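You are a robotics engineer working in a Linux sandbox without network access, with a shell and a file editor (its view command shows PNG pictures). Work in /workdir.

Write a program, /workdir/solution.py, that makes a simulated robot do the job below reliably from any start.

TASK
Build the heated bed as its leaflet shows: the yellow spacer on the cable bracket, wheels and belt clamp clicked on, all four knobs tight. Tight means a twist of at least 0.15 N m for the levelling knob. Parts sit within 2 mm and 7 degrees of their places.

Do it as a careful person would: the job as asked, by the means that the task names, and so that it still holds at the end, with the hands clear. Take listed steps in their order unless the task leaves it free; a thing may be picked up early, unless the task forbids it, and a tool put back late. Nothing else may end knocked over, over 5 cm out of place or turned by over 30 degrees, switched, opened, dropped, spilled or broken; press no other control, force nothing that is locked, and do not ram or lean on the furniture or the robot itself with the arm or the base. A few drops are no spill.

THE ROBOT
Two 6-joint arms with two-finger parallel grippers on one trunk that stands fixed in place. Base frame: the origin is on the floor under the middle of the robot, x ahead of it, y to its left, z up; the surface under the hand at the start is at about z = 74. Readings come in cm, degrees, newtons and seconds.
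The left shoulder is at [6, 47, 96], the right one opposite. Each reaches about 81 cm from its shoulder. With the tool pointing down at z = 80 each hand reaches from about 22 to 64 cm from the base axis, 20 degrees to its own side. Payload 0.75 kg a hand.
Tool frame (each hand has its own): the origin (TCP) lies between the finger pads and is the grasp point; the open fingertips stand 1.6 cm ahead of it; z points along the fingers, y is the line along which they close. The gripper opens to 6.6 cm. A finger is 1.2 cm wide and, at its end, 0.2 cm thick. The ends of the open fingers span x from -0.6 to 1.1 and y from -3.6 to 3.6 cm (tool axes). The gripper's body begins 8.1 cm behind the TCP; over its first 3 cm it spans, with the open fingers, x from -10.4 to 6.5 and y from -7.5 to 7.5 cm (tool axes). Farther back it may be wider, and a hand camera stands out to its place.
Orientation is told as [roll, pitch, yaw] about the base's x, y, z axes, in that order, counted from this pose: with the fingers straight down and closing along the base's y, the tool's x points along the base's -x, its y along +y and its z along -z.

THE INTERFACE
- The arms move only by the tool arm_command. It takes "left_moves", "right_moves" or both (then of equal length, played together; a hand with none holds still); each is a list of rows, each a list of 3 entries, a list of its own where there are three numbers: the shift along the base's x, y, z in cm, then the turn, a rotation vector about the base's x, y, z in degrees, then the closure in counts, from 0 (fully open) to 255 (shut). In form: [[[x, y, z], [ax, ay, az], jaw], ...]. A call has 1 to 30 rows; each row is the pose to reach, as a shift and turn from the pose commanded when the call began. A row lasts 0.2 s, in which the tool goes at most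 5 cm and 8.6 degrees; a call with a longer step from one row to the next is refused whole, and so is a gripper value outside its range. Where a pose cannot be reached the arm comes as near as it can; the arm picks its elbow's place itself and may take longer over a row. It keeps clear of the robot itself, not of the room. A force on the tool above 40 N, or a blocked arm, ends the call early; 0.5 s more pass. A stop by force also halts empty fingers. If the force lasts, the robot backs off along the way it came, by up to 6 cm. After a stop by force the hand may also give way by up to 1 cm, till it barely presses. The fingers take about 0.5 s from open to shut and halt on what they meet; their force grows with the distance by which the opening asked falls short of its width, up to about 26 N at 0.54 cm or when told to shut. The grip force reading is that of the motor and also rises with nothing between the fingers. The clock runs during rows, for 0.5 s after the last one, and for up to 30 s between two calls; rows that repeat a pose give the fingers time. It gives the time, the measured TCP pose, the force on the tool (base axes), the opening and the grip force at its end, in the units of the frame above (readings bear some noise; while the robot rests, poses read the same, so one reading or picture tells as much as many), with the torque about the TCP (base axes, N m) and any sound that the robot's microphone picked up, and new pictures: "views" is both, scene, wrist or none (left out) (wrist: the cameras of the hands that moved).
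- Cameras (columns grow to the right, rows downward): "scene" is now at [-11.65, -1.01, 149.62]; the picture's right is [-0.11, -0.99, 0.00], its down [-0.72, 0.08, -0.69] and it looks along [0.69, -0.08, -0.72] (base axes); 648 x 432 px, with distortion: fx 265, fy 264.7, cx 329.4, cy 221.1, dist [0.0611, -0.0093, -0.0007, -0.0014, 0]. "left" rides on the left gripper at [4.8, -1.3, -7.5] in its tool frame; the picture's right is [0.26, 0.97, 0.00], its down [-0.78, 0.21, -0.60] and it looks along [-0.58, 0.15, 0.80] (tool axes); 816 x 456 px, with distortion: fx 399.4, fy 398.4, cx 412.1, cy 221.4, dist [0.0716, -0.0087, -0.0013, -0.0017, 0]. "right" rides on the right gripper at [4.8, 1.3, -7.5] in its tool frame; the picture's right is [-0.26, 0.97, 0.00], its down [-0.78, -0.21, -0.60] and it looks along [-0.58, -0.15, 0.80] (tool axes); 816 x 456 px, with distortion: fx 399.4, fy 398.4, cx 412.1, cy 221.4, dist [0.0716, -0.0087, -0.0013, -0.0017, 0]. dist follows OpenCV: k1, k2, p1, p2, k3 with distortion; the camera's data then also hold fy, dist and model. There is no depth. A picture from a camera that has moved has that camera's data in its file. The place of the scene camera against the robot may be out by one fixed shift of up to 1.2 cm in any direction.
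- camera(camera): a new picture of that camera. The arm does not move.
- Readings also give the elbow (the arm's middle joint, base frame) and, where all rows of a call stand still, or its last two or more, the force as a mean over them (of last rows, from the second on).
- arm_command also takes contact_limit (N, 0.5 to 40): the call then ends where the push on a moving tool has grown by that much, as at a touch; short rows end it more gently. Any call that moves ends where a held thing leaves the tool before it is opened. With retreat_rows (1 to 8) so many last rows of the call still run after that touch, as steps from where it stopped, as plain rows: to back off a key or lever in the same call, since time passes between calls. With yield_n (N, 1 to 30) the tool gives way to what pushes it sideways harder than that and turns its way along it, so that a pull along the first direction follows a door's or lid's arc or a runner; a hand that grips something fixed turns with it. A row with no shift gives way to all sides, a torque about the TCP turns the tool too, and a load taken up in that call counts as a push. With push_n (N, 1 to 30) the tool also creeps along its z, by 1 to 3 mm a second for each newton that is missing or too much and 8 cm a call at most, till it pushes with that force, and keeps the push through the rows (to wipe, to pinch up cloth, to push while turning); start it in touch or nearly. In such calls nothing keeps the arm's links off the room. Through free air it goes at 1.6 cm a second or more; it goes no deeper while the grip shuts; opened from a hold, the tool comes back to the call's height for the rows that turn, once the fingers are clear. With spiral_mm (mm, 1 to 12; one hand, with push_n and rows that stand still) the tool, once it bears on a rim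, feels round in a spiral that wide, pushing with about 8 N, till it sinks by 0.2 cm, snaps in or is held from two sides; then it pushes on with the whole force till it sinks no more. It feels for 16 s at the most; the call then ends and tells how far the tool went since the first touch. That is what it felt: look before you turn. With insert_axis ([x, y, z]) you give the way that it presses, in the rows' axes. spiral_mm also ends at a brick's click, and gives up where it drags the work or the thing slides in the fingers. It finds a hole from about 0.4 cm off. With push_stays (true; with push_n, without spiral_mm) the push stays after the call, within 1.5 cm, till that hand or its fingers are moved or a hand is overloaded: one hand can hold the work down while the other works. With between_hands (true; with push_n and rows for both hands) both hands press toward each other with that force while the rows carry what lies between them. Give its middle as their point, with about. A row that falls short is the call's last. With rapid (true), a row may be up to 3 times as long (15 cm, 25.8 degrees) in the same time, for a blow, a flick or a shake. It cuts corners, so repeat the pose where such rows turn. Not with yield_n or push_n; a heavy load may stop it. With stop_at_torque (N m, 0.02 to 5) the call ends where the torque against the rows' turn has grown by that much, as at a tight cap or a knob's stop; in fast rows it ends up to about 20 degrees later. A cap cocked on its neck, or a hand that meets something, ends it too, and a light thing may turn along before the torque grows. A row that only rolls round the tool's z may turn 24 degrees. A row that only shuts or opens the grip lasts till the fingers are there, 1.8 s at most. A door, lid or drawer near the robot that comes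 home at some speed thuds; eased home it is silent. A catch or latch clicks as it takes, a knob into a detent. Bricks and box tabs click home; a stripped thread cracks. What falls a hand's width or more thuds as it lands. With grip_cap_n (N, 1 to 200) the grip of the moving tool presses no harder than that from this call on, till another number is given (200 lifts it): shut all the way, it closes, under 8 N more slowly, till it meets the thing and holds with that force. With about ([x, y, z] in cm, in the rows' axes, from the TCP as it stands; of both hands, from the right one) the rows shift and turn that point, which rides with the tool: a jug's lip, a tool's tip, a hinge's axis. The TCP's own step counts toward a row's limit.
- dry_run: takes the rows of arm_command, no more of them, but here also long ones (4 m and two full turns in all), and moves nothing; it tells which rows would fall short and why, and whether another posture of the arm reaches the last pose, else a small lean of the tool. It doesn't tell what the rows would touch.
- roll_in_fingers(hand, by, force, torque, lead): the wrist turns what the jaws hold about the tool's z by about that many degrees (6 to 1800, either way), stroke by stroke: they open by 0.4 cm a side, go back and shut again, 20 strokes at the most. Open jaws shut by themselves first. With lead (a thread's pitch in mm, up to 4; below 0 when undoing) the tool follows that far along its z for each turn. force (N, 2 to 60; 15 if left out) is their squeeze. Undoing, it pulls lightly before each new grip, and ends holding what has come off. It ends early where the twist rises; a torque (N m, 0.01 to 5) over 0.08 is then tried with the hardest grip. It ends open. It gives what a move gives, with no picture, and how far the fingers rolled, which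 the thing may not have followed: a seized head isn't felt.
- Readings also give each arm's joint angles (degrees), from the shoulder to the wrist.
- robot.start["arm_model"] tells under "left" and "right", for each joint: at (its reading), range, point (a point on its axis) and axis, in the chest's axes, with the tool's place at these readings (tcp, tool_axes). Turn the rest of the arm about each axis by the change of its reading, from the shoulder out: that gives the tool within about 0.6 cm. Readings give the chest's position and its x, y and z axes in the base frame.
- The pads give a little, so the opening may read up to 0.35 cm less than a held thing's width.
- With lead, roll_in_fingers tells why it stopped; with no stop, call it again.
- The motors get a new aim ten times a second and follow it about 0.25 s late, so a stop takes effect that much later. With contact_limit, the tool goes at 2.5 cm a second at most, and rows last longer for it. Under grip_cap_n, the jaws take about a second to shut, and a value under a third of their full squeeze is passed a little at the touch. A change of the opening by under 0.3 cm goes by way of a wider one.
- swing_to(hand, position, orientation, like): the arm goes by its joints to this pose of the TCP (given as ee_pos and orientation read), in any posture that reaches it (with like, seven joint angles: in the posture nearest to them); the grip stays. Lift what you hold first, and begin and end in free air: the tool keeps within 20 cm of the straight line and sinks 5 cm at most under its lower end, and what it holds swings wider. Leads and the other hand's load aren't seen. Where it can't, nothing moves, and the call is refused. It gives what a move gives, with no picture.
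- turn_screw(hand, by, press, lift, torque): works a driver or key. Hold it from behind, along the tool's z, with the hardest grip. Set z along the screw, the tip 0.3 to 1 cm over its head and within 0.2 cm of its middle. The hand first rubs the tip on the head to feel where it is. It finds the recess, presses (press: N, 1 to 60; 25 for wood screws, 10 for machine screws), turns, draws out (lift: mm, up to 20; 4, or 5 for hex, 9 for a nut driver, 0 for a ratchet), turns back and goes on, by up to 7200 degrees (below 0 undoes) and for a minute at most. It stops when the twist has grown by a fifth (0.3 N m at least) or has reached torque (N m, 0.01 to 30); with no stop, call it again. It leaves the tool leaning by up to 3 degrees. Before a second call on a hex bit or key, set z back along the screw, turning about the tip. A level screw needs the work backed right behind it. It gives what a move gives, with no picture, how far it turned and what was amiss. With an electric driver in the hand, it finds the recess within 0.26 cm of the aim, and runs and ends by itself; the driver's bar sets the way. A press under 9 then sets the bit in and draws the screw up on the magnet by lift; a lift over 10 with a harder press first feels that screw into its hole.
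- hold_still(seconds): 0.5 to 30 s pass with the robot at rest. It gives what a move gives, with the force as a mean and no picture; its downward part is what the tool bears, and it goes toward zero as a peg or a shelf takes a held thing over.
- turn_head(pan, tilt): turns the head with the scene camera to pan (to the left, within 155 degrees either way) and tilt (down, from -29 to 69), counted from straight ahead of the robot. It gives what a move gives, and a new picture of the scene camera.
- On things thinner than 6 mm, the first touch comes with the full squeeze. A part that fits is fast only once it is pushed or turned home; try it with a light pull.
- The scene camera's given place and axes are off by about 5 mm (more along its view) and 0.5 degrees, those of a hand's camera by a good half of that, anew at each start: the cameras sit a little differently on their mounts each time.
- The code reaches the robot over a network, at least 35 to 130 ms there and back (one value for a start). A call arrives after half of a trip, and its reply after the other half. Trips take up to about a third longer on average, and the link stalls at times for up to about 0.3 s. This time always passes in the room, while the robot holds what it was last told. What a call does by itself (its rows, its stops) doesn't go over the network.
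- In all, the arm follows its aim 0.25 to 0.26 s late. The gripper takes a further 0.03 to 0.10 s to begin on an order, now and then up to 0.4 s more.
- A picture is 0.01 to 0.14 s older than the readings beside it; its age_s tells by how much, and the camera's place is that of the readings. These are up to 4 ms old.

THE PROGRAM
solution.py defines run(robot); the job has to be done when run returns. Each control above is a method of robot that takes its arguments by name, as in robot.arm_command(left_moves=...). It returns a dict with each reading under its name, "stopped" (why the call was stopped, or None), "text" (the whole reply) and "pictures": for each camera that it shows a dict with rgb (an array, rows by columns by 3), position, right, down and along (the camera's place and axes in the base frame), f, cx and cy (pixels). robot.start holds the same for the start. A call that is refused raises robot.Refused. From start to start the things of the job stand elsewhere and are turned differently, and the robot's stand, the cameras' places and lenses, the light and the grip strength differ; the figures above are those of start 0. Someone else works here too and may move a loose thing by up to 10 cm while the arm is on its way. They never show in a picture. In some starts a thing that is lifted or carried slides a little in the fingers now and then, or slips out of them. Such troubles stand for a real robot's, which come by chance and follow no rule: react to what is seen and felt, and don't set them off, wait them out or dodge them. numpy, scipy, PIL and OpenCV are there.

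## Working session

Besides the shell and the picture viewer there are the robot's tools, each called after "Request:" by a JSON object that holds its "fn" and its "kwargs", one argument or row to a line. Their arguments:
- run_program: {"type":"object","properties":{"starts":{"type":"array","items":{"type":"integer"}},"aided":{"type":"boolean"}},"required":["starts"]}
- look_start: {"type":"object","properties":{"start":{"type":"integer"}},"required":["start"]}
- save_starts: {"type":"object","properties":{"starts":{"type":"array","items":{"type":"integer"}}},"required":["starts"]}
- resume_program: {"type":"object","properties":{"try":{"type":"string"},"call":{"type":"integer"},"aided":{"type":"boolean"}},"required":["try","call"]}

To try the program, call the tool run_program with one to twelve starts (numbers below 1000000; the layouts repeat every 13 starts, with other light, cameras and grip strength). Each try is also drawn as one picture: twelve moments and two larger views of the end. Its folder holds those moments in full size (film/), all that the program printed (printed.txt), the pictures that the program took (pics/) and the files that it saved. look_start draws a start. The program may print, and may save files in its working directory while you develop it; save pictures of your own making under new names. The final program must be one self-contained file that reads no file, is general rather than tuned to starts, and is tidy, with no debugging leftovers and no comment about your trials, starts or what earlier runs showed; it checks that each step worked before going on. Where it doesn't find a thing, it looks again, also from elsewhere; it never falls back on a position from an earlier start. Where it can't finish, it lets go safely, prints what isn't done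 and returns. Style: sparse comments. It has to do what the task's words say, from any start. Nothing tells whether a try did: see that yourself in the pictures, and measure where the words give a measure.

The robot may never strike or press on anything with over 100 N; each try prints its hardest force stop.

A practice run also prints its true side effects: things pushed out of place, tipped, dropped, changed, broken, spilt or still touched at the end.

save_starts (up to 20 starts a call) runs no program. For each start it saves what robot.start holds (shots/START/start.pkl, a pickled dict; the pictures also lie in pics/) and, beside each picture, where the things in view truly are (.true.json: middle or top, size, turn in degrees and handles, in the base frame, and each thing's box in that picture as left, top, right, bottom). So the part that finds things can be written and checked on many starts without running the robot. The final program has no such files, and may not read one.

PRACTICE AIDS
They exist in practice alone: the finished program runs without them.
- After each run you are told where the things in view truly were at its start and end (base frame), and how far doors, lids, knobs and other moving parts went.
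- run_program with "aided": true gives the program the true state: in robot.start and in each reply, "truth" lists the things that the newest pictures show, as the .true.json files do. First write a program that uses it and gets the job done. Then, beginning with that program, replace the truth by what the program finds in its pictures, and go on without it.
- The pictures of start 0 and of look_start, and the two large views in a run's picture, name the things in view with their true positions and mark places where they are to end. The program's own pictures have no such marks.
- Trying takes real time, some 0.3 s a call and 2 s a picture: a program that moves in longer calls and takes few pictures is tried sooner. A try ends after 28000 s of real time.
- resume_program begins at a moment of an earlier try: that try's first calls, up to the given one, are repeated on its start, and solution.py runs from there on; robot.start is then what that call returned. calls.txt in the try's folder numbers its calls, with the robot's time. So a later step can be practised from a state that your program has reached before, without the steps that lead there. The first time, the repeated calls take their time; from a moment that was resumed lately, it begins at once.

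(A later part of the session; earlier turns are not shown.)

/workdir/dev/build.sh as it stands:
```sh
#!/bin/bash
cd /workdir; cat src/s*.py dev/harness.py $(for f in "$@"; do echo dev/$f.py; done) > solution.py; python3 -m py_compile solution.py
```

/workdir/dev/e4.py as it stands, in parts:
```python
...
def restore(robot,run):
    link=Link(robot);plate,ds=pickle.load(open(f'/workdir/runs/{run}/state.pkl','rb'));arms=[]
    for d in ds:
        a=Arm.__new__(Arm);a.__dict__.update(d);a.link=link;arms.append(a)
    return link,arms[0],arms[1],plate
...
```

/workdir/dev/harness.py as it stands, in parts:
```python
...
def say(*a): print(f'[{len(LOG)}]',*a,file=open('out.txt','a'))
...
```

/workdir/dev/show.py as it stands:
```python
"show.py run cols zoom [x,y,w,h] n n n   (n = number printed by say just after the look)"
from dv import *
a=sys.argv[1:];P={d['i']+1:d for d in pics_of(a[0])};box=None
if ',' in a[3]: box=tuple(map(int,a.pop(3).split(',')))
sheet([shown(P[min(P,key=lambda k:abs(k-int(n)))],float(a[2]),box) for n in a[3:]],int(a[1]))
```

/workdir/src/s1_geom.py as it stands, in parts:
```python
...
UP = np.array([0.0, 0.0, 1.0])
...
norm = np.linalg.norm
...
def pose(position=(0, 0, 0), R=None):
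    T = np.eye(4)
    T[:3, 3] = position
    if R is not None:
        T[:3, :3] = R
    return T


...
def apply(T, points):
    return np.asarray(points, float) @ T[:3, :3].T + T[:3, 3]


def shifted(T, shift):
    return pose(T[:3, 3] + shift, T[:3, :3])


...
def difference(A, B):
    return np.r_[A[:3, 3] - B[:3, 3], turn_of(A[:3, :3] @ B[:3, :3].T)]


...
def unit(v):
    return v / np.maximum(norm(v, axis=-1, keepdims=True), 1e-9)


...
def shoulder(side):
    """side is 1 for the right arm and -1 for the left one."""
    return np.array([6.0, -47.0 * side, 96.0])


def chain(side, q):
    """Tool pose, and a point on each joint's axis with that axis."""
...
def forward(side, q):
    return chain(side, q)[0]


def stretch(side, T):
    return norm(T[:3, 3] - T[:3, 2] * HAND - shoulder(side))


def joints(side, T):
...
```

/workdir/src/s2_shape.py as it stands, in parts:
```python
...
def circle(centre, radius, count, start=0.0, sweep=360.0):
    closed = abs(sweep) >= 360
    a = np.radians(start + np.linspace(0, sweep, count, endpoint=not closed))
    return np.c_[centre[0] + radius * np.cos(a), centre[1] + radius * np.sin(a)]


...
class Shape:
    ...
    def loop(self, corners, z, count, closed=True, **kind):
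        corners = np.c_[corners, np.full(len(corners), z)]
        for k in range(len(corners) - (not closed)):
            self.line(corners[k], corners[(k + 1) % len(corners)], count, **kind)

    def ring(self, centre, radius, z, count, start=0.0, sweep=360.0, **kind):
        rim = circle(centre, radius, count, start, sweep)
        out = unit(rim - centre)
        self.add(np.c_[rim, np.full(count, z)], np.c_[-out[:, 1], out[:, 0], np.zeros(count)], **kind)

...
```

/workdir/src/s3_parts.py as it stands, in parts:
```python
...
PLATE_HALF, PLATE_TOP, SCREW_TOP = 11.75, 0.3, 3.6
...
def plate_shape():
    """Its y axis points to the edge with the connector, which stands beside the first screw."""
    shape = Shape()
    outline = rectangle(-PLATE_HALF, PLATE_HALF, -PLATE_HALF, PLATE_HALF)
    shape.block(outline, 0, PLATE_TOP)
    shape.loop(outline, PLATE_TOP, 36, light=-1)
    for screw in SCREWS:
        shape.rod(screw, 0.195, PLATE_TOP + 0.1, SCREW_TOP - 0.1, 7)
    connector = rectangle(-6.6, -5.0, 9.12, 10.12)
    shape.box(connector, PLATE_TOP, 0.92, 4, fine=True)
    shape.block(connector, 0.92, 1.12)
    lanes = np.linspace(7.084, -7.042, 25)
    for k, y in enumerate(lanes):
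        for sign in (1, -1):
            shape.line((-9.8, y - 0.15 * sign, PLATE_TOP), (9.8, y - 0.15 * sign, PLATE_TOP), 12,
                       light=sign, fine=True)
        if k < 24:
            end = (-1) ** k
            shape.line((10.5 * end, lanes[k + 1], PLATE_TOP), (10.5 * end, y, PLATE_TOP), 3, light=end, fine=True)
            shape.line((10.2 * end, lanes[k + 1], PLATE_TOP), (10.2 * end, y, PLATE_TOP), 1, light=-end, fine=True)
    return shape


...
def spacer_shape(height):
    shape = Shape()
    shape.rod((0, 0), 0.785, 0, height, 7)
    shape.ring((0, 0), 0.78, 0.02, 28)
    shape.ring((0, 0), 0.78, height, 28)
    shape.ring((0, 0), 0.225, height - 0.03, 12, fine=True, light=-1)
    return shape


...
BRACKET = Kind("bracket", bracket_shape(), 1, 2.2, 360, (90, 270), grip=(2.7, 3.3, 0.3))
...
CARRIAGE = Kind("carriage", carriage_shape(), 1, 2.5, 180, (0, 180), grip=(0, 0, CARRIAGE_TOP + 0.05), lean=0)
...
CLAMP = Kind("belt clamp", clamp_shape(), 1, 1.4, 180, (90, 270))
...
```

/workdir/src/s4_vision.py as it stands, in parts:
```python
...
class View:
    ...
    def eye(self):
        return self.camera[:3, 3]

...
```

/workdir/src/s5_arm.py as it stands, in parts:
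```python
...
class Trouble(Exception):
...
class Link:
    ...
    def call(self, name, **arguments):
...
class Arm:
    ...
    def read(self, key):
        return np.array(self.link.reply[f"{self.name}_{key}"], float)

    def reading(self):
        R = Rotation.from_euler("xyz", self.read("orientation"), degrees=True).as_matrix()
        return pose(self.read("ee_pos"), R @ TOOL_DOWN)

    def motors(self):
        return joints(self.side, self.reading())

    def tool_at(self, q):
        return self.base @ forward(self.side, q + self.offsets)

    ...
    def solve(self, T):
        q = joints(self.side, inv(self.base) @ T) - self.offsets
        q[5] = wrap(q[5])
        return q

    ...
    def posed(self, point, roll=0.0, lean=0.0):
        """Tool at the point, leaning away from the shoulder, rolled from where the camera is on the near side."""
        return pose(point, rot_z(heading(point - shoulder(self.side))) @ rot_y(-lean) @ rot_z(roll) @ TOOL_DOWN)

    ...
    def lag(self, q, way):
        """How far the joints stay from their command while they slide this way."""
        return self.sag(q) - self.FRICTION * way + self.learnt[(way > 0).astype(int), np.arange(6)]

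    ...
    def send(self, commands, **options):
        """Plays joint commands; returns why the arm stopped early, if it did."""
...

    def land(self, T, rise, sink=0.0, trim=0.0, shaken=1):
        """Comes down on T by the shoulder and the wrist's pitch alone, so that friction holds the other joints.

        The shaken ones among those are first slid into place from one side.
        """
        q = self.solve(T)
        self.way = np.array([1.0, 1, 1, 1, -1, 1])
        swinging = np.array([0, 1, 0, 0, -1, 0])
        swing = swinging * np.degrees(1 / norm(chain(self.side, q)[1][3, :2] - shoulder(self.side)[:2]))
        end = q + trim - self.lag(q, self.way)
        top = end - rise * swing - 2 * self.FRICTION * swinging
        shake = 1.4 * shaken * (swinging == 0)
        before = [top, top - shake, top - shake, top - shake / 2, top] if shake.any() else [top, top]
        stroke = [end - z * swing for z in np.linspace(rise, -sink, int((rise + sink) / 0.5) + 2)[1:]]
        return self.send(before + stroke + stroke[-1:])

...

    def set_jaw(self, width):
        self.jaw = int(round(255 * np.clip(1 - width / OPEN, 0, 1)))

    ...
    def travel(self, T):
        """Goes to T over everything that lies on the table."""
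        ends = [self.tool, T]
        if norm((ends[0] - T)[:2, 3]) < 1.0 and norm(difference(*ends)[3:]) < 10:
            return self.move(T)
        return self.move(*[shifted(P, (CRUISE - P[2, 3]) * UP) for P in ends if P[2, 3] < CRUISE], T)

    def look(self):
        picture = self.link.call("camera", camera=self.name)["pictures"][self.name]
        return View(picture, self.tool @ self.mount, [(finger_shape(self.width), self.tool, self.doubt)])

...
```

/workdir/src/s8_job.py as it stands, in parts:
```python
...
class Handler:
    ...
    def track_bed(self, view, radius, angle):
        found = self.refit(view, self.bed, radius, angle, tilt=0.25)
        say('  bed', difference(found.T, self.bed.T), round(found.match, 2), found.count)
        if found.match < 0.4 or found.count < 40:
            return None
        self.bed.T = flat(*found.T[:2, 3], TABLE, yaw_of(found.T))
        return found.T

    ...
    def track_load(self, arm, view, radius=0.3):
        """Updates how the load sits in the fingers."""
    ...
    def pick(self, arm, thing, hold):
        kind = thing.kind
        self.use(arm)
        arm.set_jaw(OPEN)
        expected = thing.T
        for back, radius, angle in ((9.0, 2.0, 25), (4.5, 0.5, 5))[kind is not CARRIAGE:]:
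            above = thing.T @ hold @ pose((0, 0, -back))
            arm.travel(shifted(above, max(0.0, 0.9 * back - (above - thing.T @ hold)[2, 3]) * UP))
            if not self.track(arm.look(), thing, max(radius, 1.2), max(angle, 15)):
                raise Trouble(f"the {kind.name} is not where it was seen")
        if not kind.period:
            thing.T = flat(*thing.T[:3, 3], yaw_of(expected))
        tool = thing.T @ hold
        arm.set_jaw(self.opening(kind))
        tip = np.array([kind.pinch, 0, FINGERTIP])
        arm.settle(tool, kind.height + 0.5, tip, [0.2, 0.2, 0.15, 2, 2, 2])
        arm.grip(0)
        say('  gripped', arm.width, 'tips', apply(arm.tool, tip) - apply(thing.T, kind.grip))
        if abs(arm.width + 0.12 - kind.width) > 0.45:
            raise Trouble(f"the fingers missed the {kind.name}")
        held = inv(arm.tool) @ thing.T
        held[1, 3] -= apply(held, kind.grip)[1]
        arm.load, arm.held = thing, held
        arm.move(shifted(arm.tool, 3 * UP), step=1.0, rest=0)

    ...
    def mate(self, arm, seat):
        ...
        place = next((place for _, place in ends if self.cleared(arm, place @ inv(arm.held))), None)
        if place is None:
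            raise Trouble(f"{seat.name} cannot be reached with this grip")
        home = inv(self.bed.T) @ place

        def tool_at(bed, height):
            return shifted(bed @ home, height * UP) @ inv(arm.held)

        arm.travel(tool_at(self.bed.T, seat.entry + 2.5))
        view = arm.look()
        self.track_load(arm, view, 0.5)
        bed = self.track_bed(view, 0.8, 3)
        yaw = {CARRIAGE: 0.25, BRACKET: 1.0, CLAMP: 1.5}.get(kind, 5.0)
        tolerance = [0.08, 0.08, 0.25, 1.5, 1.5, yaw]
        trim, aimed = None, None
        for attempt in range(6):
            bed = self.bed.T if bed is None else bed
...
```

View /workdir/start0/pics/000_scene.png

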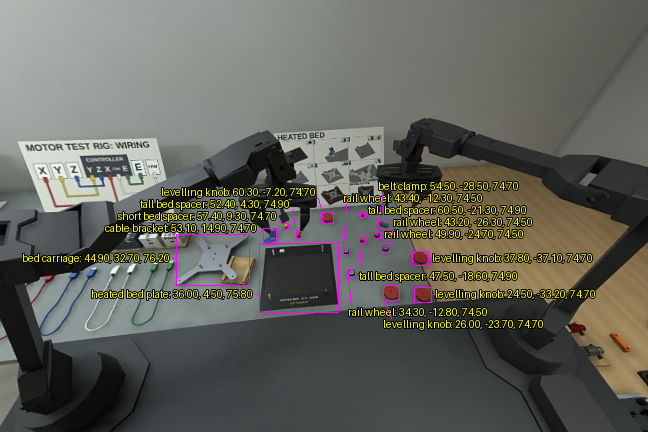

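```bash
cd /workdir/dev && python3 lay.py && cat ../runs/011_start0/out.txt | head -120
```

```text
wrote /workdir/pics/a.png (1160, 1760, 3)
{'short bed spacer', 'belt clamp', 'rail wheel', 'bed carriage', 'cable bracket', 'heated bed plate', 'tall bed spacer', 'levelling knob'}
[0] the bracket left 10.267529801776185 [51.57 16.25 74.  ] [34.74 62.44 44.52 -2.73 70.78 42.53]
[2]   track bracket [ 0.01 -0.06  0.05  0.13  0.44  0.17] 0.81 90
[3]    land [-0.02 -0.12 -0.01  0.01 -0.    0.01] 0.6 [ 0.   -0.01  0.    0.    0.16  0.  ]
[4]   gripped 2.11 tips [-0.04 -0.12 -0.02]
[7]   load [ 0.05 -0.02 -0.01 -0.19 -0.2   0.3 ] 0.72 90
[7]   bed [ 0.03  0.12 -0.   -0.    0.    0.04] 0.98 9
[8]    land [-0.13 -0.08 -0.01  0.26  0.2   0.24] 1.9 [ 0.   -0.01  0.   -0.38 -0.1   0.  ]
[9]    land [ 0.01 -0.04 -0.02  0.29 -0.2   0.04] 0.5 [ 0.   -0.01  0.    0.    0.09  0.  ]
[10]   load [ 0.   -0.   -0.01  0.04  0.1  -0.06] 0.75 90
[10]   bed [ 0.04 -0.05 -0.01 -0.02  0.02 -0.15] 0.92 15
[10]    land [ 0.   -0.04 -0.01  0.24 -0.1   0.1 ] 0.6 [ 0.   -0.01  0.    0.    0.08  0.  ]
[11]   peck [-0.02 -0.02  2.28  0.23  0.    0.09] [-2.3  2.1  3. ]
[12]   slid [ 0.01 -0.11  0.01  0.03 -0.1   0.05] [-1.2  1.3  6.5]
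[16]   bed [-0.03 -0.11  0.02  0.12  0.05  0.07] 0.87 29
[16]   track bracket [-0.01 -0.13 -0.01  0.3   0.36  0.2 ] 0.85 52
[16]  seat the bracket [ 0.13 -0.   -0.01 -0.36  0.3   0.2 ]
[16] CHECK 52 the bracket t 99.4
[16] the yellow spacer left 29.839325383801388 [57.85  9.25 74.  ] [  37.4    64.96   40.63   -4.91   61.92 -155.75]
[19]   track yellow spacer [ 0.15 -0.    0.21 -0.36  0.62  0.  ] 0.86 53
[20]    land [-0.05  0.08 -0.24 -0.29  0.15  0.12] 1.7 [ 0.   -0.21  0.    0.   -0.01  0.  ]
[21]    land [-0.24  0.21 -0.33  0.08  0.46  0.29] 2.8 [ 0.   -0.25  0.    0.   -0.61  0.  ]
[22]    land [ 0.   -0.03  0.11 -0.52 -0.3   0.09] 0.8 [ 0.    0.1   0.    0.   -0.02  0.  ]
[23]   gripped 1.48 tips [ 0.13 -0.12  0.16]
[27]   load [-0.02 -0.05  0.06 -0.95 -0.47 -0.15] 0.84 44
[27]   bed [-0.02 -0.05  0.    0.26 -0.2   0.14] 0.56 188
[28]    land [-0.05 -0.03 -0.14  0.33 -0.14 -0.1 ] 0.9 [ 0.   -0.14  0.   -0.12  0.08  0.  ]
[29]   load [-0.    0.   -0.   -0.05 -0.17 -0.01] 0.83 45
[29]   bed [-0.   -0.01 -0.01  0.27 -0.21 -0.01] 0.54 157
[29]    land [-0.04 -0.02 -0.13  0.19 -0.26 -0.1 ] 0.8 [ 0.   -0.14  0.    0.    0.07  0.  ]
[30]   peck [-0.1   0.04  3.06  0.48 -0.17  0.07] [-13.1  13.2  16.8]
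[31]    land [ 0.01 -0.12  0.06 -0.18 -0.61  0.07] 1.6 [ 0.    0.09  0.   -0.21  0.19  0.  ]
[32]    land [-0.2   0.13 -0.2   0.6   0.02  0.1 ] 3.1 [ 0.   -0.27  0.   -0.11 -0.39  0.  ]
[33]    land [ 0.14 -0.08  0.1   0.03 -0.93 -0.05] 2.1 [0.   0.14 0.   0.1  0.29 0.  ]
[34]    land [-0.01 -0.11  0.03  0.03 -0.58  0.04] 1.4 [ 0.    0.06  0.   -0.21  0.14  0.  ]
[35]    land [-0.19  0.2  -0.17  0.78 -0.08  0.04] 3.6 [ 0.   -0.25  0.    0.   -0.52  0.  ]
[36]   load [-0.01  0.    0.01  0.07 -0.02  0.01] 0.85 40
[36]   bed [ 0.06 -0.04 -0.01  0.27 -0.26 -0.05] 0.54 157
[36]    land [-0.25  0.25 -0.19  0.74  0.02  0.1 ] 4.6 [ 0.   -0.29  0.    0.   -0.7   0.  ]
[37]    land [-0.17  0.1  -0.21  0.41 -0.2   0.09] 2.6 [ 0.   -0.26  0.   -0.1  -0.28  0.  ]
[38]    land [ 0.09 -0.04  0.11 -0.05 -0.96 -0.03] 1.5 [0.   0.14 0.   0.1  0.15 0.  ]
[39]    land [ 0.18 -0.09  0.2  -0.24 -1.2  -0.06] 2.8 [0.   0.25 0.   0.17 0.32 0.  ]
[40]    land [-0.27  0.17 -0.33  0.56  0.13  0.06] 4.2 [ 0.   -0.42  0.   -0.15 -0.46  0.  ]
[41]   peck [-0.16 -0.01  3.06  0.11 -0.28  0.02] [-10.1  10.4  13.5]
[42]    land [-0.18  0.01 -0.08  0.06 -0.2   0.05] 2.3 [ 0.   -0.11  0.   -0.31 -0.27  0.  ]
[43]    land [ 0.03  0.04 -0.05  0.07 -0.77 -0.1 ] 0.8 [ 0.   -0.05  0.    0.12  0.04  0.  ]
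[44]   load [ 0.    0.   -0.   -0.01  0.05 -0.  ] 0.85 40
[44]   bed [ 0.    0.01  0.02  0.24 -0.25 -0.07] 0.54 156
[44]    land [ 0.01  0.04 -0.07  0.14 -0.77 -0.03] 0.8 [ 0.   -0.08  0.    0.11  0.03  0.  ]
[45]   peck [ 0.03  0.02  2.01  0.3  -0.65 -0.04] [-2.8  4.2  2.1]
[46]   slid [ 0.04  0.04  0.03  0.18 -0.28 -0.24] [-11.9  10.2   7.8]
[50]   bed [ 0.01 -0.02 -0.01  0.16 -0.2  -0.14] 0.57 239
[50]   track yellow spacer [ 0.02  0.05  0.11 -0.15 -0.49 -0.  ] 0.92 54
[50]  seat the yellow spacer [ -0.09  -0.01   0.21   0.55  -0.71 120.14]
[50] CHECK 86 the yellow spacer t 165.8
[50] orange spacer 1 right 6.963741438878379 [ 47.95 -18.65  74.  ] [35.32 46.63 76.28 -2.37 57.8   0.61]
[53]   track orange spacer [-0.05 -0.23 -0.03 -0.15 -0.54  0.  ] 0.91 56
[54]    land [-0.05  0.05 -0.1  -0.11  0.15  0.02] 0.7 [ 0.   -0.11  0.    0.    0.07  0.  ]
[55]   gripped 1.43 tips [-0.1   0.05 -0.17]
[58]   load [ 0.02 -0.07  0.15 -0.08  2.65 -0.  ] 0.7 54
[58]   bed [-0.08 -0.13 -0.05  0.1   0.02  0.19] 0.48 162
[59]    land [ 0.02 -0.03 -0.05 -0.16 -0.04 -0.17] 0.4 [ 0.   -0.05  0.    0.    0.01  0.  ]
[60]   load [ 0.   -0.   -0.03  0.8  -1.05 -0.01] 0.67 53
[60]   bed [ 0.    0.01 -0.05  0.09  0.01 -0.03] 0.52 131
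[60]    land [ 0.02 -0.04 -0.01  0.02 -1.34 -0.17] 1.1 [-0.34  1.06 -2.15  1.05  2.   -0.79]
[61]    land [-0.16 -0.23 -0.34 -0.47  0.17  0.12] 3.8 [ 0.   -0.34  0.    0.   -0.44  0.  ]
[62]    land [ 0.09  0.07  0.2   0.42 -0.62 -0.01] 1.7 [0.   0.2  0.   0.   0.14 0.  ]
[63]    land [-0.02 -0.06 -0.09 -0.03 -0.22  0.  ] 0.9 [ 0.   -0.09  0.    0.   -0.08  0.  ]
[64]   peck [ 0.2   0.23  3.24  0.49 -0.69 -0.13] [-1.  -2.1 11.2]
[65]    land [-0.09 -0.11 -0.17 -0.11 -0.15 -0.1 ] 1.9 [ 0.   -0.17  0.    0.   -0.22  0.  ]
[66]    land [ 0.02  0.14  0.16  0.48 -0.54 -0.21] 2.0 [ 0.    0.16  0.   -0.22  0.18  0.  ]
[67]    land [ 0.01 -0.07 -0.05 -0.09 -0.43 -0.1 ] 0.9 [ 0.   -0.05  0.    0.15 -0.07  0.  ]
[68]   load [ 0.01 -0.01 -0.06  0.93 -1.37 -0.  ] 0.72 54
[68]   bed [ 0.02 -0.   -0.04  0.1   0.02  0.  ] 0.49 132
[68]    land [-0.01 -0.08 -0.    0.2  -2.07 -0.14] 1.7 [-0.49  1.99 -3.96  1.46  3.52 -0.98]
[69]    land [-0.07 -0.05  0.02 -0.08 -0.33  0.28] 1.1 [ 0.    0.02  0.    0.   -0.23  0.  ]
[70]    land [ 0.01  0.12  0.18  0.37 -0.73  0.26] 1.7 [ 0.    0.18  0.   -0.18  0.11  0.  ]
[71]    land [-0.1  -0.04 -0.15 -0.16 -0.27  0.28] 1.4 [ 0.   -0.15  0.   -0.11 -0.12  0.  ]
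[72]    land [-0.08 -0.04 -0.12 -0.15 -0.41  0.28] 1.3 [ 0.   -0.12  0.    0.   -0.12  0.  ]
[73]   peck [ 0.1   0.13  3.21  0.3  -0.81  0.24] [-7.9 -9.1  9.9]
[74]    land [ 0.17  0.16  0.24  0.39 -1.01  0.26] 3.2 [0.   0.24 0.   0.   0.44 0.  ]
[75]    land [-0.   -0.01 -0.    0.01 -0.68  0.27] 0.5 [ 0.    0.    0.    0.   -0.01  0.  ]
[76]   load [ 0.    0.   -0.01  0.04 -0.19 -0.  ] 0.73 54
[76]   bed [-0.16 -0.17 -0.03  0.13  0.04 -0.77] 0.5 134
[76]    land [ 0.27  0.27  0.01  0.08 -0.87  1.03] 4.8 [0.   0.01 0.   0.   1.   0.  ]
[77]    land [-0.18 -0.2  -0.31 -1.11  0.34  1.09] 3.6 [ 0.   -0.32  0.    0.   -0.44  0.  ]
[78]    land [ 0.11  0.09  0.01 -0.44 -0.4   1.07] 1.8 [0.   0.01 0.   0.   0.36 0.  ]
[79]    land [ 0.03  0.05  0.05 -0.51 -0.33  1.07] 0.8 [0.   0.05 0.   0.   0.1  0.  ]
[80]   peck [ 0.12  0.2   3.31 -0.3  -0.39  1.05] [-9.2 -9.9  9.2]
```

View /workdir/pics/a.png

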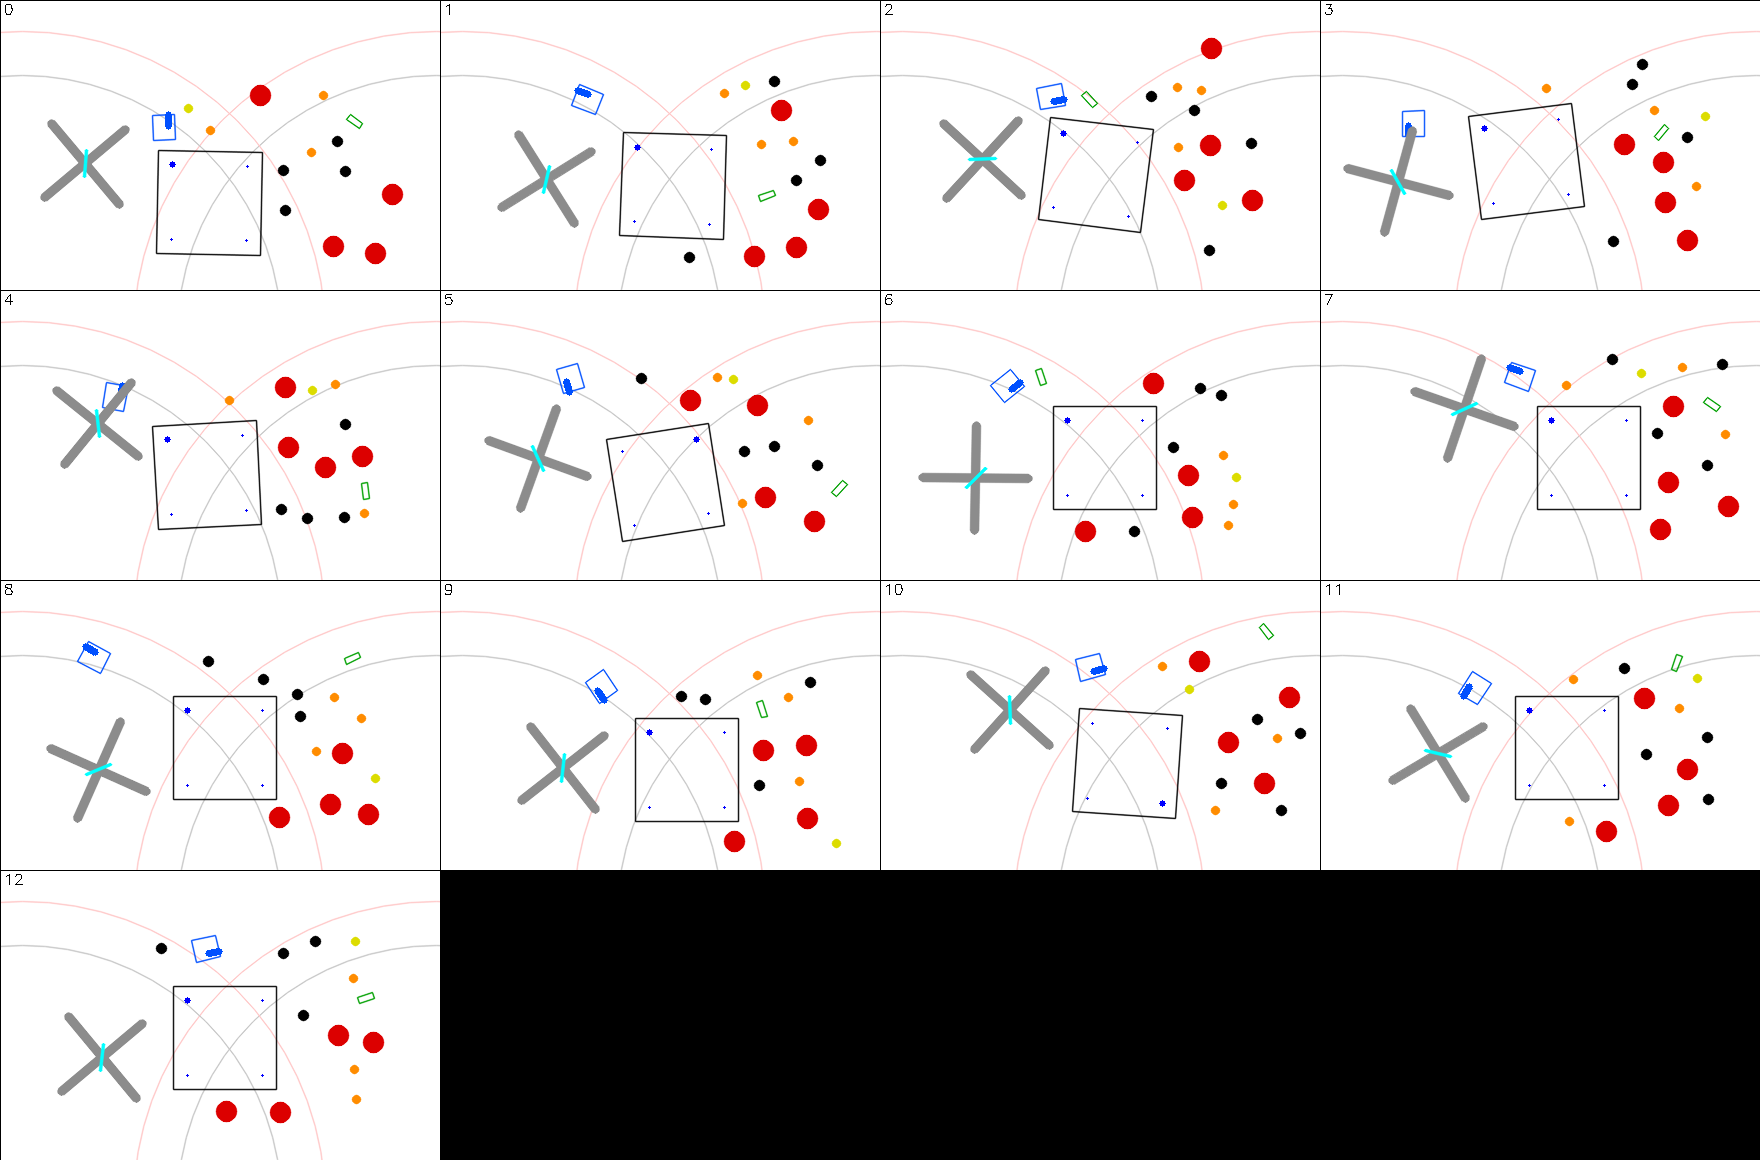

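```bash
cd /workdir/dev && python3 show.py 011 2 1 7 10 29 44 60 68
```

```text
wrote /workdir/pics/a.png (1368, 1632, 3)
```

View /workdir/pics/a.png

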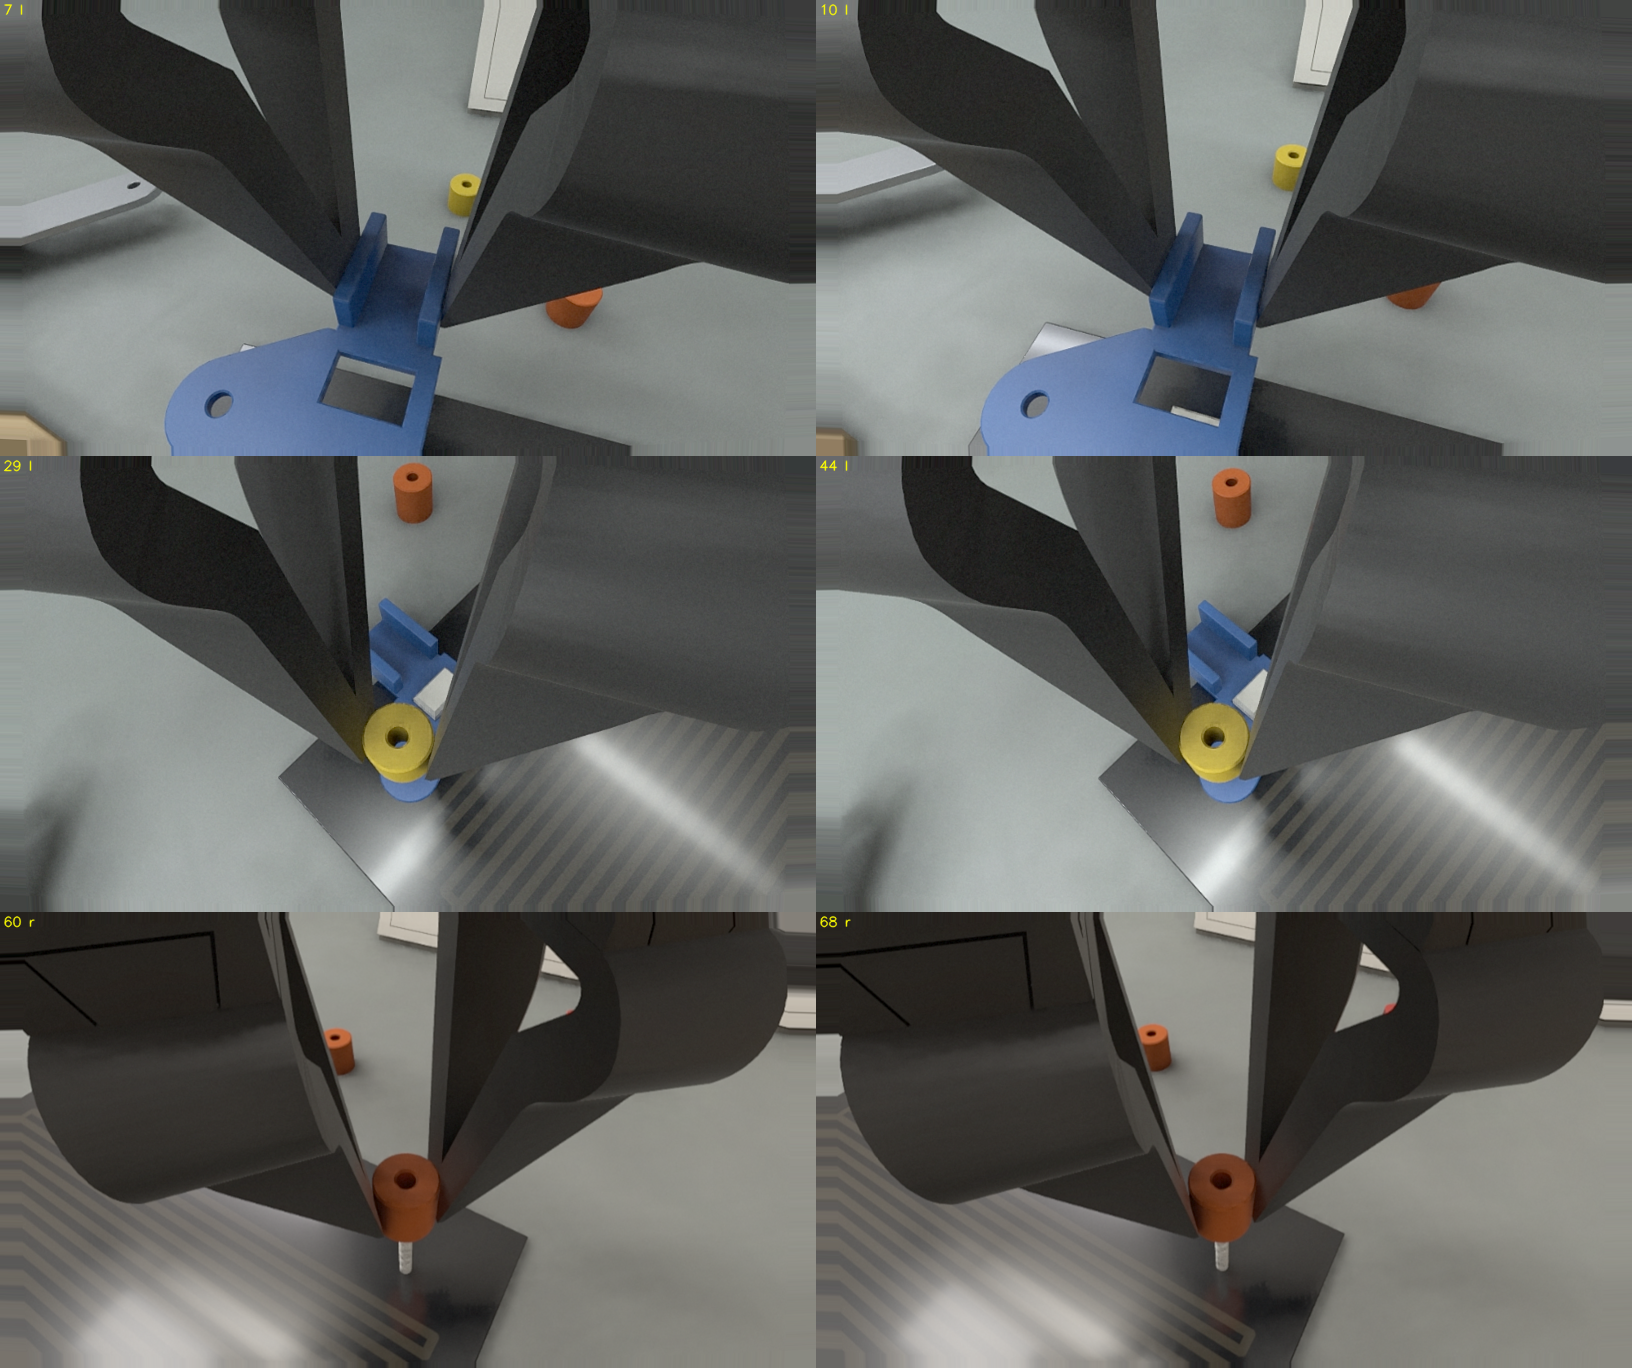

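```bash
cd /workdir && python3 - <<'EOF'
import re
p='src/s5_arm.py';s=open(p).read()
a=s.index('    def land(self');b=s.index('    def set_jaw')
new='''    def land(self, T, trim, shaken, sink=0.0, rise=2.5):
        """Comes straight down on T, always in the same manner, so that friction acts alike each time.

        The shaken joints, which that stroke doesn't move, are first slid into place from one side.
        """
        q = self.solve(T)
        self.way = np.array([1.0, 1, 1, 1, -1, 1])
        end = forward(self.side, q + trim - self.lag(q, self.way * [0, 1, 1, 1, 1, 1]))
        top, *stroke = [joints(self.side, shifted(end, z * UP)) for z in [*np.arange(rise, 0.2 - sink, -0.5), -sink]]
        shake = 1.4 * shaken * np.array([1, 0, 0, 1, 0, 1])
        before = [top, top - shake, top - shake, top - shake / 2, top, top] if shake.any() else [top] * 3
        return self.send(before + stroke + stroke[-1:])

    def correction(self, T, point, tolerance):
        """How many tolerances a point of the tool is off, and the change of the fewest joints that mends that."""
        _, points, axes = chain(self.side, self.motors() + self.offsets)
        miss = difference(self.tool @ pose(point), T @ pose(point)) / tolerance
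        rates = np.c_[np.radians(np.cross(axes, apply(self.tool, point) - points)), axes].T / tolerance[:, None]
        for more in ([], [3], [5], [3, 5], [0, 3, 5]):
            used, change = [1, 2, 4, *more], np.zeros(6)
            normal = rates[:, used].T @ rates[:, used] + 0.3 * np.eye(len(used))
            change[used] = np.linalg.solve(normal, -rates[:, used].T @ miss)
            if norm(miss + rates @ change) < 0.7:
                break
        return norm(miss), change

    def settle(self, T, point, tolerance, tries=5, trim=None, rise=2.5):
        """Lands on T until the point is within the tolerance; returns the joints' trim.

        A trim that is given has just led to where the arm stands.
        """
        shaken, trim = np.array([0, 0, 0, 1, 0, 1]) * (trim is None), np.zeros(6) if trim is None else trim
        for attempt in range(tries):
            if attempt or shaken.any():
                self.land(T, trim, shaken, rise=rise)
            miss, change = self.correction(T, point, np.asarray(tolerance))
            say('   land', difference(self.tool @ pose(point), T @ pose(point)), round(miss, 1), change)
            if miss < 1 or attempt == tries - 1:
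                break
            shaken, trim = change != 0, trim + 0.8 * change
        return trim

'''
s=s[:a]+new+s[b:];open(p,'w').write(s)
p='src/s3_parts.py';s=open(p).read()
s=s.replace("shape.loop(outline, PLATE_TOP, 36, light=-1)","shape.loop(outline, PLATE_TOP, 64, light=-1)")
s=s.replace("SCREW_TOP - 0.1, 7)","SCREW_TOP - 0.1, 12)")
s=s.replace("shape.ring((0, 0), 0.225, height - 0.03, 12","shape.ring((0, 0), 0.225, height - 0.01, 12")
open(p,'w').write(s)
p='src/s8_job.py';s=open(p).read()
s=s.replace("arm.settle(tool, kind.height + 0.5, tip, [0.2, 0.2, 0.15, 2, 2, 2])","arm.settle(tool, tip, [0.2, 0.2, 0.15, 2, 2, 2])")
s=s.replace("found.count < 40","found.count < 15")
a=s.index("        arm.travel(tool_at(self.bed.T, seat.entry + 2.5))")
s=s[:a]+'''        arm.travel(tool_at(self.bed.T, seat.entry + 3.5))
        view = arm.look()
        self.track_load(arm, view, 0.5)
        bed = self.track_bed(view, 0.8, 3)
        yaw = {CARRIAGE: 0.3, BRACKET: 1.0, CLAMP: 1.5}.get(kind, 6.0)
        tolerance = [0.07, 0.07, 0.2, 2.5, 2.5, yaw]
        trim, aimed = None, None
        for attempt, offset in enumerate([(0, 0), (0, 0), (0, 0), *circle((0, 0), 0.12, 5), *circle((0, 0), 0.22, 7)]):
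            bed = self.bed.T if bed is None else bed
            hover = shifted(tool_at(bed, seat.entry + 0.45), (*offset, 0))
            aimed = hover if aimed is None else aimed
            trim = None if trim is None else trim + arm.solve(aimed) - arm.solve(hover)
            trim, aimed = arm.settle(hover, arm.held[:3, 3], tolerance, trim=trim), hover
            if attempt:
                arm.land(hover, trim, 0, sink=1.05, rise=2.45)
                off = difference(arm.tool @ arm.held, bed @ home)
                say('  peck', off, arm.read('force'), 'IN' if off[2] < seat.entry - 0.3 else 'BLOCKED')
                if off[2] < seat.entry - 0.3:
                    return bed @ home
                arm.land(hover, trim, 0)
            view = arm.look()
            self.track_load(arm, view, 0.15)
            bed = self.track_bed(view, 0.4 if attempt else 0.15, 1.5 if attempt else 0.5)
        raise Trouble(f"{seat.name} would not go on")
'''
open(p,'w').write(s)
EOF
dev/build.sh e4 h2 e8
```

```text
(no output)
```

Request:
{"fn": "resume_program", "kwargs": {
  "try": "009_start0",
  "call": 36
}}

```text
start 0: the program crashed; ended at 139 s after 32 calls; force stops 0; side effects: bed spacer0 is still touched; picture: runs/014_start0/film.png
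truly, at the start (base frame, cm): heated bed plate middle [36.0, 4.5, 75.8], turned -91.0 degrees; cable bracket middle [53.1, 14.9, 74.7], turned -87.0 degrees; short bed spacer middle [57.4, 9.3, 74.7], turned -109.0 degrees; tall bed spacer middle [60.5, -21.3, 74.9], turned -31.0 degrees; tall bed spacer middle [52.4, 4.3, 74.9], turned 23.0 degrees; tall bed spacer middle [47.5, -18.6, 74.9], turned -135.0 degrees; bed carriage middle [44.9, 32.7, 76.2], turned -95.0 degrees; rail wheel middle [43.4, -12.3, 74.5], turned -124.0 degrees; rail wheel middle [34.3, -12.8, 74.5], turned 86.0 degrees; rail wheel middle [49.9, -24.7, 74.5], turned -108.0 degrees; rail wheel middle [43.2, -26.3, 74.5], turned -156.0 degrees; belt clamp middle [54.5, -28.5, 74.7], turned -38.0 degrees; levelling knob middle [26.0, -23.7, 74.7], turned -173.0 degrees; levelling knob middle [24.5, -33.2, 74.7], turned 155.0 degrees; levelling knob middle [60.3, -7.2, 74.7], turned 77.0 degrees; levelling knob middle [37.8, -37.1, 74.7], turned -100.0 degrees
truly, at the end (base frame, cm): heated bed plate middle [35.9, 4.6, 75.8], turned -90.0 degrees; cable bracket middle [46.4, 11.5, 75.0], turned -91.0 degrees; short bed spacer middle [57.7, 9.2, 77.9], turned -82.0 degrees; tall bed spacer middle [60.5, -21.3, 74.9], turned -31.0 degrees; tall bed spacer middle [52.4, 4.3, 74.9], turned 23.0 degrees; tall bed spacer middle [47.5, -18.6, 74.9], turned -135.0 degrees; bed carriage middle [44.9, 32.7, 76.2], turned -95.0 degrees; rail wheel middle [43.4, -12.3, 74.5], turned -124.0 degrees; rail wheel middle [34.3, -12.8, 74.5], turned 86.0 degrees; rail wheel middle [49.9, -24.7, 74.5], turned -108.0 degrees; rail wheel middle [43.2, -26.3, 74.5], turned -156.0 degrees; belt clamp middle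 [54.5, -28.5, 74.7], turned -38.0 degrees; levelling knob middle [26.0, -23.7, 74.7], turned -173.0 degrees; levelling knob middle [24.5, -33.2, 74.7], turned 155.0 degrees; levelling knob middle [60.3, -7.2, 74.7], turned 77.0 degrees; levelling knob middle [37.8, -37.1, 74.7], turned -100.0 degrees
Traceback (most recent call last):
  File "solution.py", line 1197, in run
    try: main(Logged(robot))
         ~~~~^^^^^^^^^^^^^^^
  File "solution.py", line 1306, in main
    job.pick(arm,thing,hold);place=job.mate(arm,seat);slide(job,arm,seat,place);checkpoint(job,seat.name)
                                   ~~~~~~~~^^^^^^^^^^
  File "solution.py", line 1140, in mate
    raise Trouble(f"{seat.name} cannot be reached with this grip")
<run_path>.Trouble: the yellow spacer cannot be reached with this grip
```

```bash
cd /workdir && cat runs/014_start0/out.txt
```

```text
[0] the bracket left 10.267529801776185 [51.57 16.25 74.  ] [34.74 62.44 44.52 -2.73 70.78 42.53]
[2]   track bracket [ 0.01 -0.07  0.04  0.08  0.41  0.12] 0.83 92
[3]    land [-0.08  0.05 -0.13  0.63  0.3   0.2 ] 1.1 [ 0.   -0.11 -0.03  0.   -0.11  0.  ]
[4]    land [ 0.09 -0.08  0.19  0.1  -0.27  0.16] 1.4 [0.   0.12 0.11 0.   0.02 0.  ]
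[5]    land [-0.22  0.11 -0.22  0.52  0.39  0.19] 1.9 [ 0.   -0.1  -0.23  0.   -0.21  0.  ]
[6]    land [-0.1   0.03 -0.2   0.25  0.15  0.17] 1.4 [ 0.   -0.16 -0.07  0.    0.    0.  ]
[7]    land [ 0.27 -0.25  0.36 -0.36 -0.63  0.13] 3.1 [0.   0.16 0.36 0.   0.3  0.  ]
[8]   gripped 2.1 tips [ 0.3  -0.25  0.37]
[11]   load [ 0.04 -0.03  0.05 -0.4  -0.81 -0.08] 0.68 86
[11]   bed [ 0.04  0.08 -0.    0.    0.    0.08] 0.97 8
[12]    land [-0.06 -0.08  0.01  0.19 -0.08 -0.4 ] 1.4 [ 0.    0.02 -0.02 -0.24  0.03  0.  ]
[13]    land [ 0.09 -0.05 -0.04  0.3  -0.27 -0.2 ] 1.5 [ 0.   -0.11  0.15  0.    0.11  0.  ]
[14]    land [ 0.03 -0.01 -0.02  0.29 -0.27 -0.1 ] 0.6 [ 0.   -0.05  0.06  0.    0.04  0.  ]
[15]   load [ 0.   -0.   -0.    0.    0.02 -0.07] 0.76 85
[15]   bed [ 0.05 -0.07 -0.01 -0.01 -0.01 -0.13] 0.91 25
[15]    land [-0.04  0.07 -0.01  0.29 -0.23  0.11] 1.2 [ 0.    0.01 -0.05  0.   -0.12  0.  ]
[16]    land [ 0.01  0.05  0.02  0.29 -0.23  0.11] 0.8 [ 0.    0.    0.03  0.   -0.11  0.  ]
[17]   peck [-0.04  0.02  2.72  0.18 -0.23  0.19] [ 0.9 -1.1  1.7] IN
[18]   slid [-0.06  0.04 -0.01  0.38  0.08 -0.42] [-4.   3.6  8.8]
[22]   bed [-0.06 -0.01 -0.    0.04 -0.06  0.14] 0.92 31
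[22]   track bracket [-0.09  0.05 -0.02  0.1   0.39 -0.07] 0.84 47
[22]  seat the bracket [-0.05 -0.01 -0.02 -0.38  0.09 -0.2 ]
[22] CHECK 58 the bracket t 115.3
[22] the yellow spacer left 29.24034008543815 [57.85  9.25 74.  ] [  37.4    64.96   40.63   -4.91   61.92 -155.75]
[25]   track yellow spacer [ 0.14  0.01  0.21 -0.28  0.56  0.  ] 0.88 65
[26]    land [-0.18 -0.11 -0.23 -0.19  0.12 -0.35] 1.9 [ 0.   -0.16 -0.09 -0.51  0.11  0.  ]
[27]    land [-0.07  0.07 -0.16  0.34 -0.13 -0.31] 1.2 [ 0.   -0.09 -0.1   0.   -0.03  0.  ]
[28]    land [ 0.15 -0.13  0.16 -0.2  -0.6  -0.21] 1.5 [0.   0.02 0.19 0.   0.26 0.  ]
[29]    land [ 0.01 -0.12  0.17 -0.33 -0.36 -0.36] 1.3 [ 0.    0.16 -0.03  0.    0.12  0.  ]
[30]    land [-0.3   0.21 -0.43  0.43  0.57 -0.14] 3.4 [ 0.   -0.16 -0.39  0.   -0.27  0.  ]
[31]   gripped 1.5 tips [-0.13  0.08 -0.35]
```

```bash
cd /workdir && cat > dev/e9.py <<'EOF'
def main(robot):
    link,L,R,plate=restore(robot,'009_start0');R.load=None;rng=np.random.default_rng(1);R.set_jaw(3)
    def raw(*shifts):
        link.call('arm_command',right_moves=[[list(map(float,s)),[0,0,0],R.jaw] for s in shifts]);R.aim=shifted(R.aim,shifts[-1])
    lin=lambda top,step,dwell=3:[top]*dwell+list(np.arange(top-step,0.01,-step))
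    for p,lean in (([54.5,-14.5,76.3],0),([56,-38,76.3],0),([35,-20,76.3],0),([63,-14,76.3],20)):
        T=R.posed(np.array(p),0,lean);u=unit((T[:3,3]-shoulder(1))*[1,1,0]);w=np.cross(UP,u);R.travel(T);R.land(T,0,np.zeros(6));say(p,lean,stretch(1,T))
        for name,prof,slope in (('.5',lin(2.5,.5),0),('.5 in',lin(2.5,.5),-.15),('.5 in2',lin(2.5,.5),-.3),('.5 out',lin(2.5,.5),.12),('.3',lin(2.4,.3),0),('.7',lin(3.5,.7),0),('.5 long',lin(4,.5),0),('1.0',lin(4,1),0),('ease',[3,3,3,2.3,1.6,1.1,.7,.4,.2,.07],0)):
            E=[]
            for k in range(7):
                d=rng.normal(size=3)*[.05,.05,.1]
                if R.aim[2,3]+d[2]<T[2,3]+.3: d[2]=abs(d[2])
                raw(*[d+h*(UP+slope*u) for h in prof+[0,0]]);e=R.reading()[:3,3]-R.aim[:3,3];E.append([e@u,e@w,e[2]])
            say(f'{name:8}','mean',np.mean(E,0),'std mm',10*np.std(E,0),'z',np.array(E)[:,2])
EOF
dev/build.sh e4 h2 e9
```

```text
(no output)
```

Request:
{"fn": "resume_program", "kwargs": {
  "try": "009_start0",
  "call": 36
}}

```text
start 0: the program ran to its end; ended at 739 s after 260 calls; force stops 0; side effects: none; picture: runs/015_start0/film.png
truly, at the start (base frame, cm): heated bed plate middle [36.0, 4.5, 75.8], turned -91.0 degrees; cable bracket middle [53.1, 14.9, 74.7], turned -87.0 degrees; short bed spacer middle [57.4, 9.3, 74.7], turned -109.0 degrees; tall bed spacer middle [60.5, -21.3, 74.9], turned -31.0 degrees; tall bed spacer middle [52.4, 4.3, 74.9], turned 23.0 degrees; tall bed spacer middle [47.5, -18.6, 74.9], turned -135.0 degrees; bed carriage middle [44.9, 32.7, 76.2], turned -95.0 degrees; rail wheel middle [43.4, -12.3, 74.5], turned -124.0 degrees; rail wheel middle [34.3, -12.8, 74.5], turned 86.0 degrees; rail wheel middle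 [49.9, -24.7, 74.5], turned -108.0 degrees; rail wheel middle [43.2, -26.3, 74.5], turned -156.0 degrees; belt clamp middle [54.5, -28.5, 74.7], turned -38.0 degrees; levelling knob middle [26.0, -23.7, 74.7], turned -173.0 degrees; levelling knob middle [24.5, -33.2, 74.7], turned 155.0 degrees; levelling knob middle [60.3, -7.2, 74.7], turned 77.0 degrees; levelling knob middle [37.8, -37.1, 74.7], turned -100.0 degrees
truly, at the end (base frame, cm): heated bed plate middle [36.0, 4.5, 75.8], turned -91.0 degrees; cable bracket middle [53.1, 14.9, 74.7], turned -87.0 degrees; short bed spacer middle [57.4, 9.3, 74.7], turned -109.0 degrees; tall bed spacer middle [60.5, -21.3, 74.9], turned -31.0 degrees; tall bed spacer middle [52.4, 4.3, 74.9], turned 23.0 degrees; tall bed spacer middle [47.5, -18.6, 74.9], turned -135.0 degrees; bed carriage middle [44.9, 32.7, 76.2], turned -95.0 degrees; rail wheel middle [43.4, -12.3, 74.5], turned -124.0 degrees; rail wheel middle [34.3, -12.8, 74.5], turned 86.0 degrees; rail wheel middle [49.9, -24.7, 74.5], turned -108.0 degrees; rail wheel middle [43.2, -26.3, 74.5], turned -156.0 degrees; belt clamp middle [54.5, -28.5, 74.7], turned -38.0 degrees; levelling knob middle [26.0, -23.7, 74.7], turned -173.0 degrees; levelling knob middle [24.5, -33.2, 74.7], turned 155.0 degrees; levelling knob middle [60.3, -7.2, 74.7], turned 77.0 degrees; levelling knob middle [37.8, -37.1, 74.7], turned -100.0 degrees
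```

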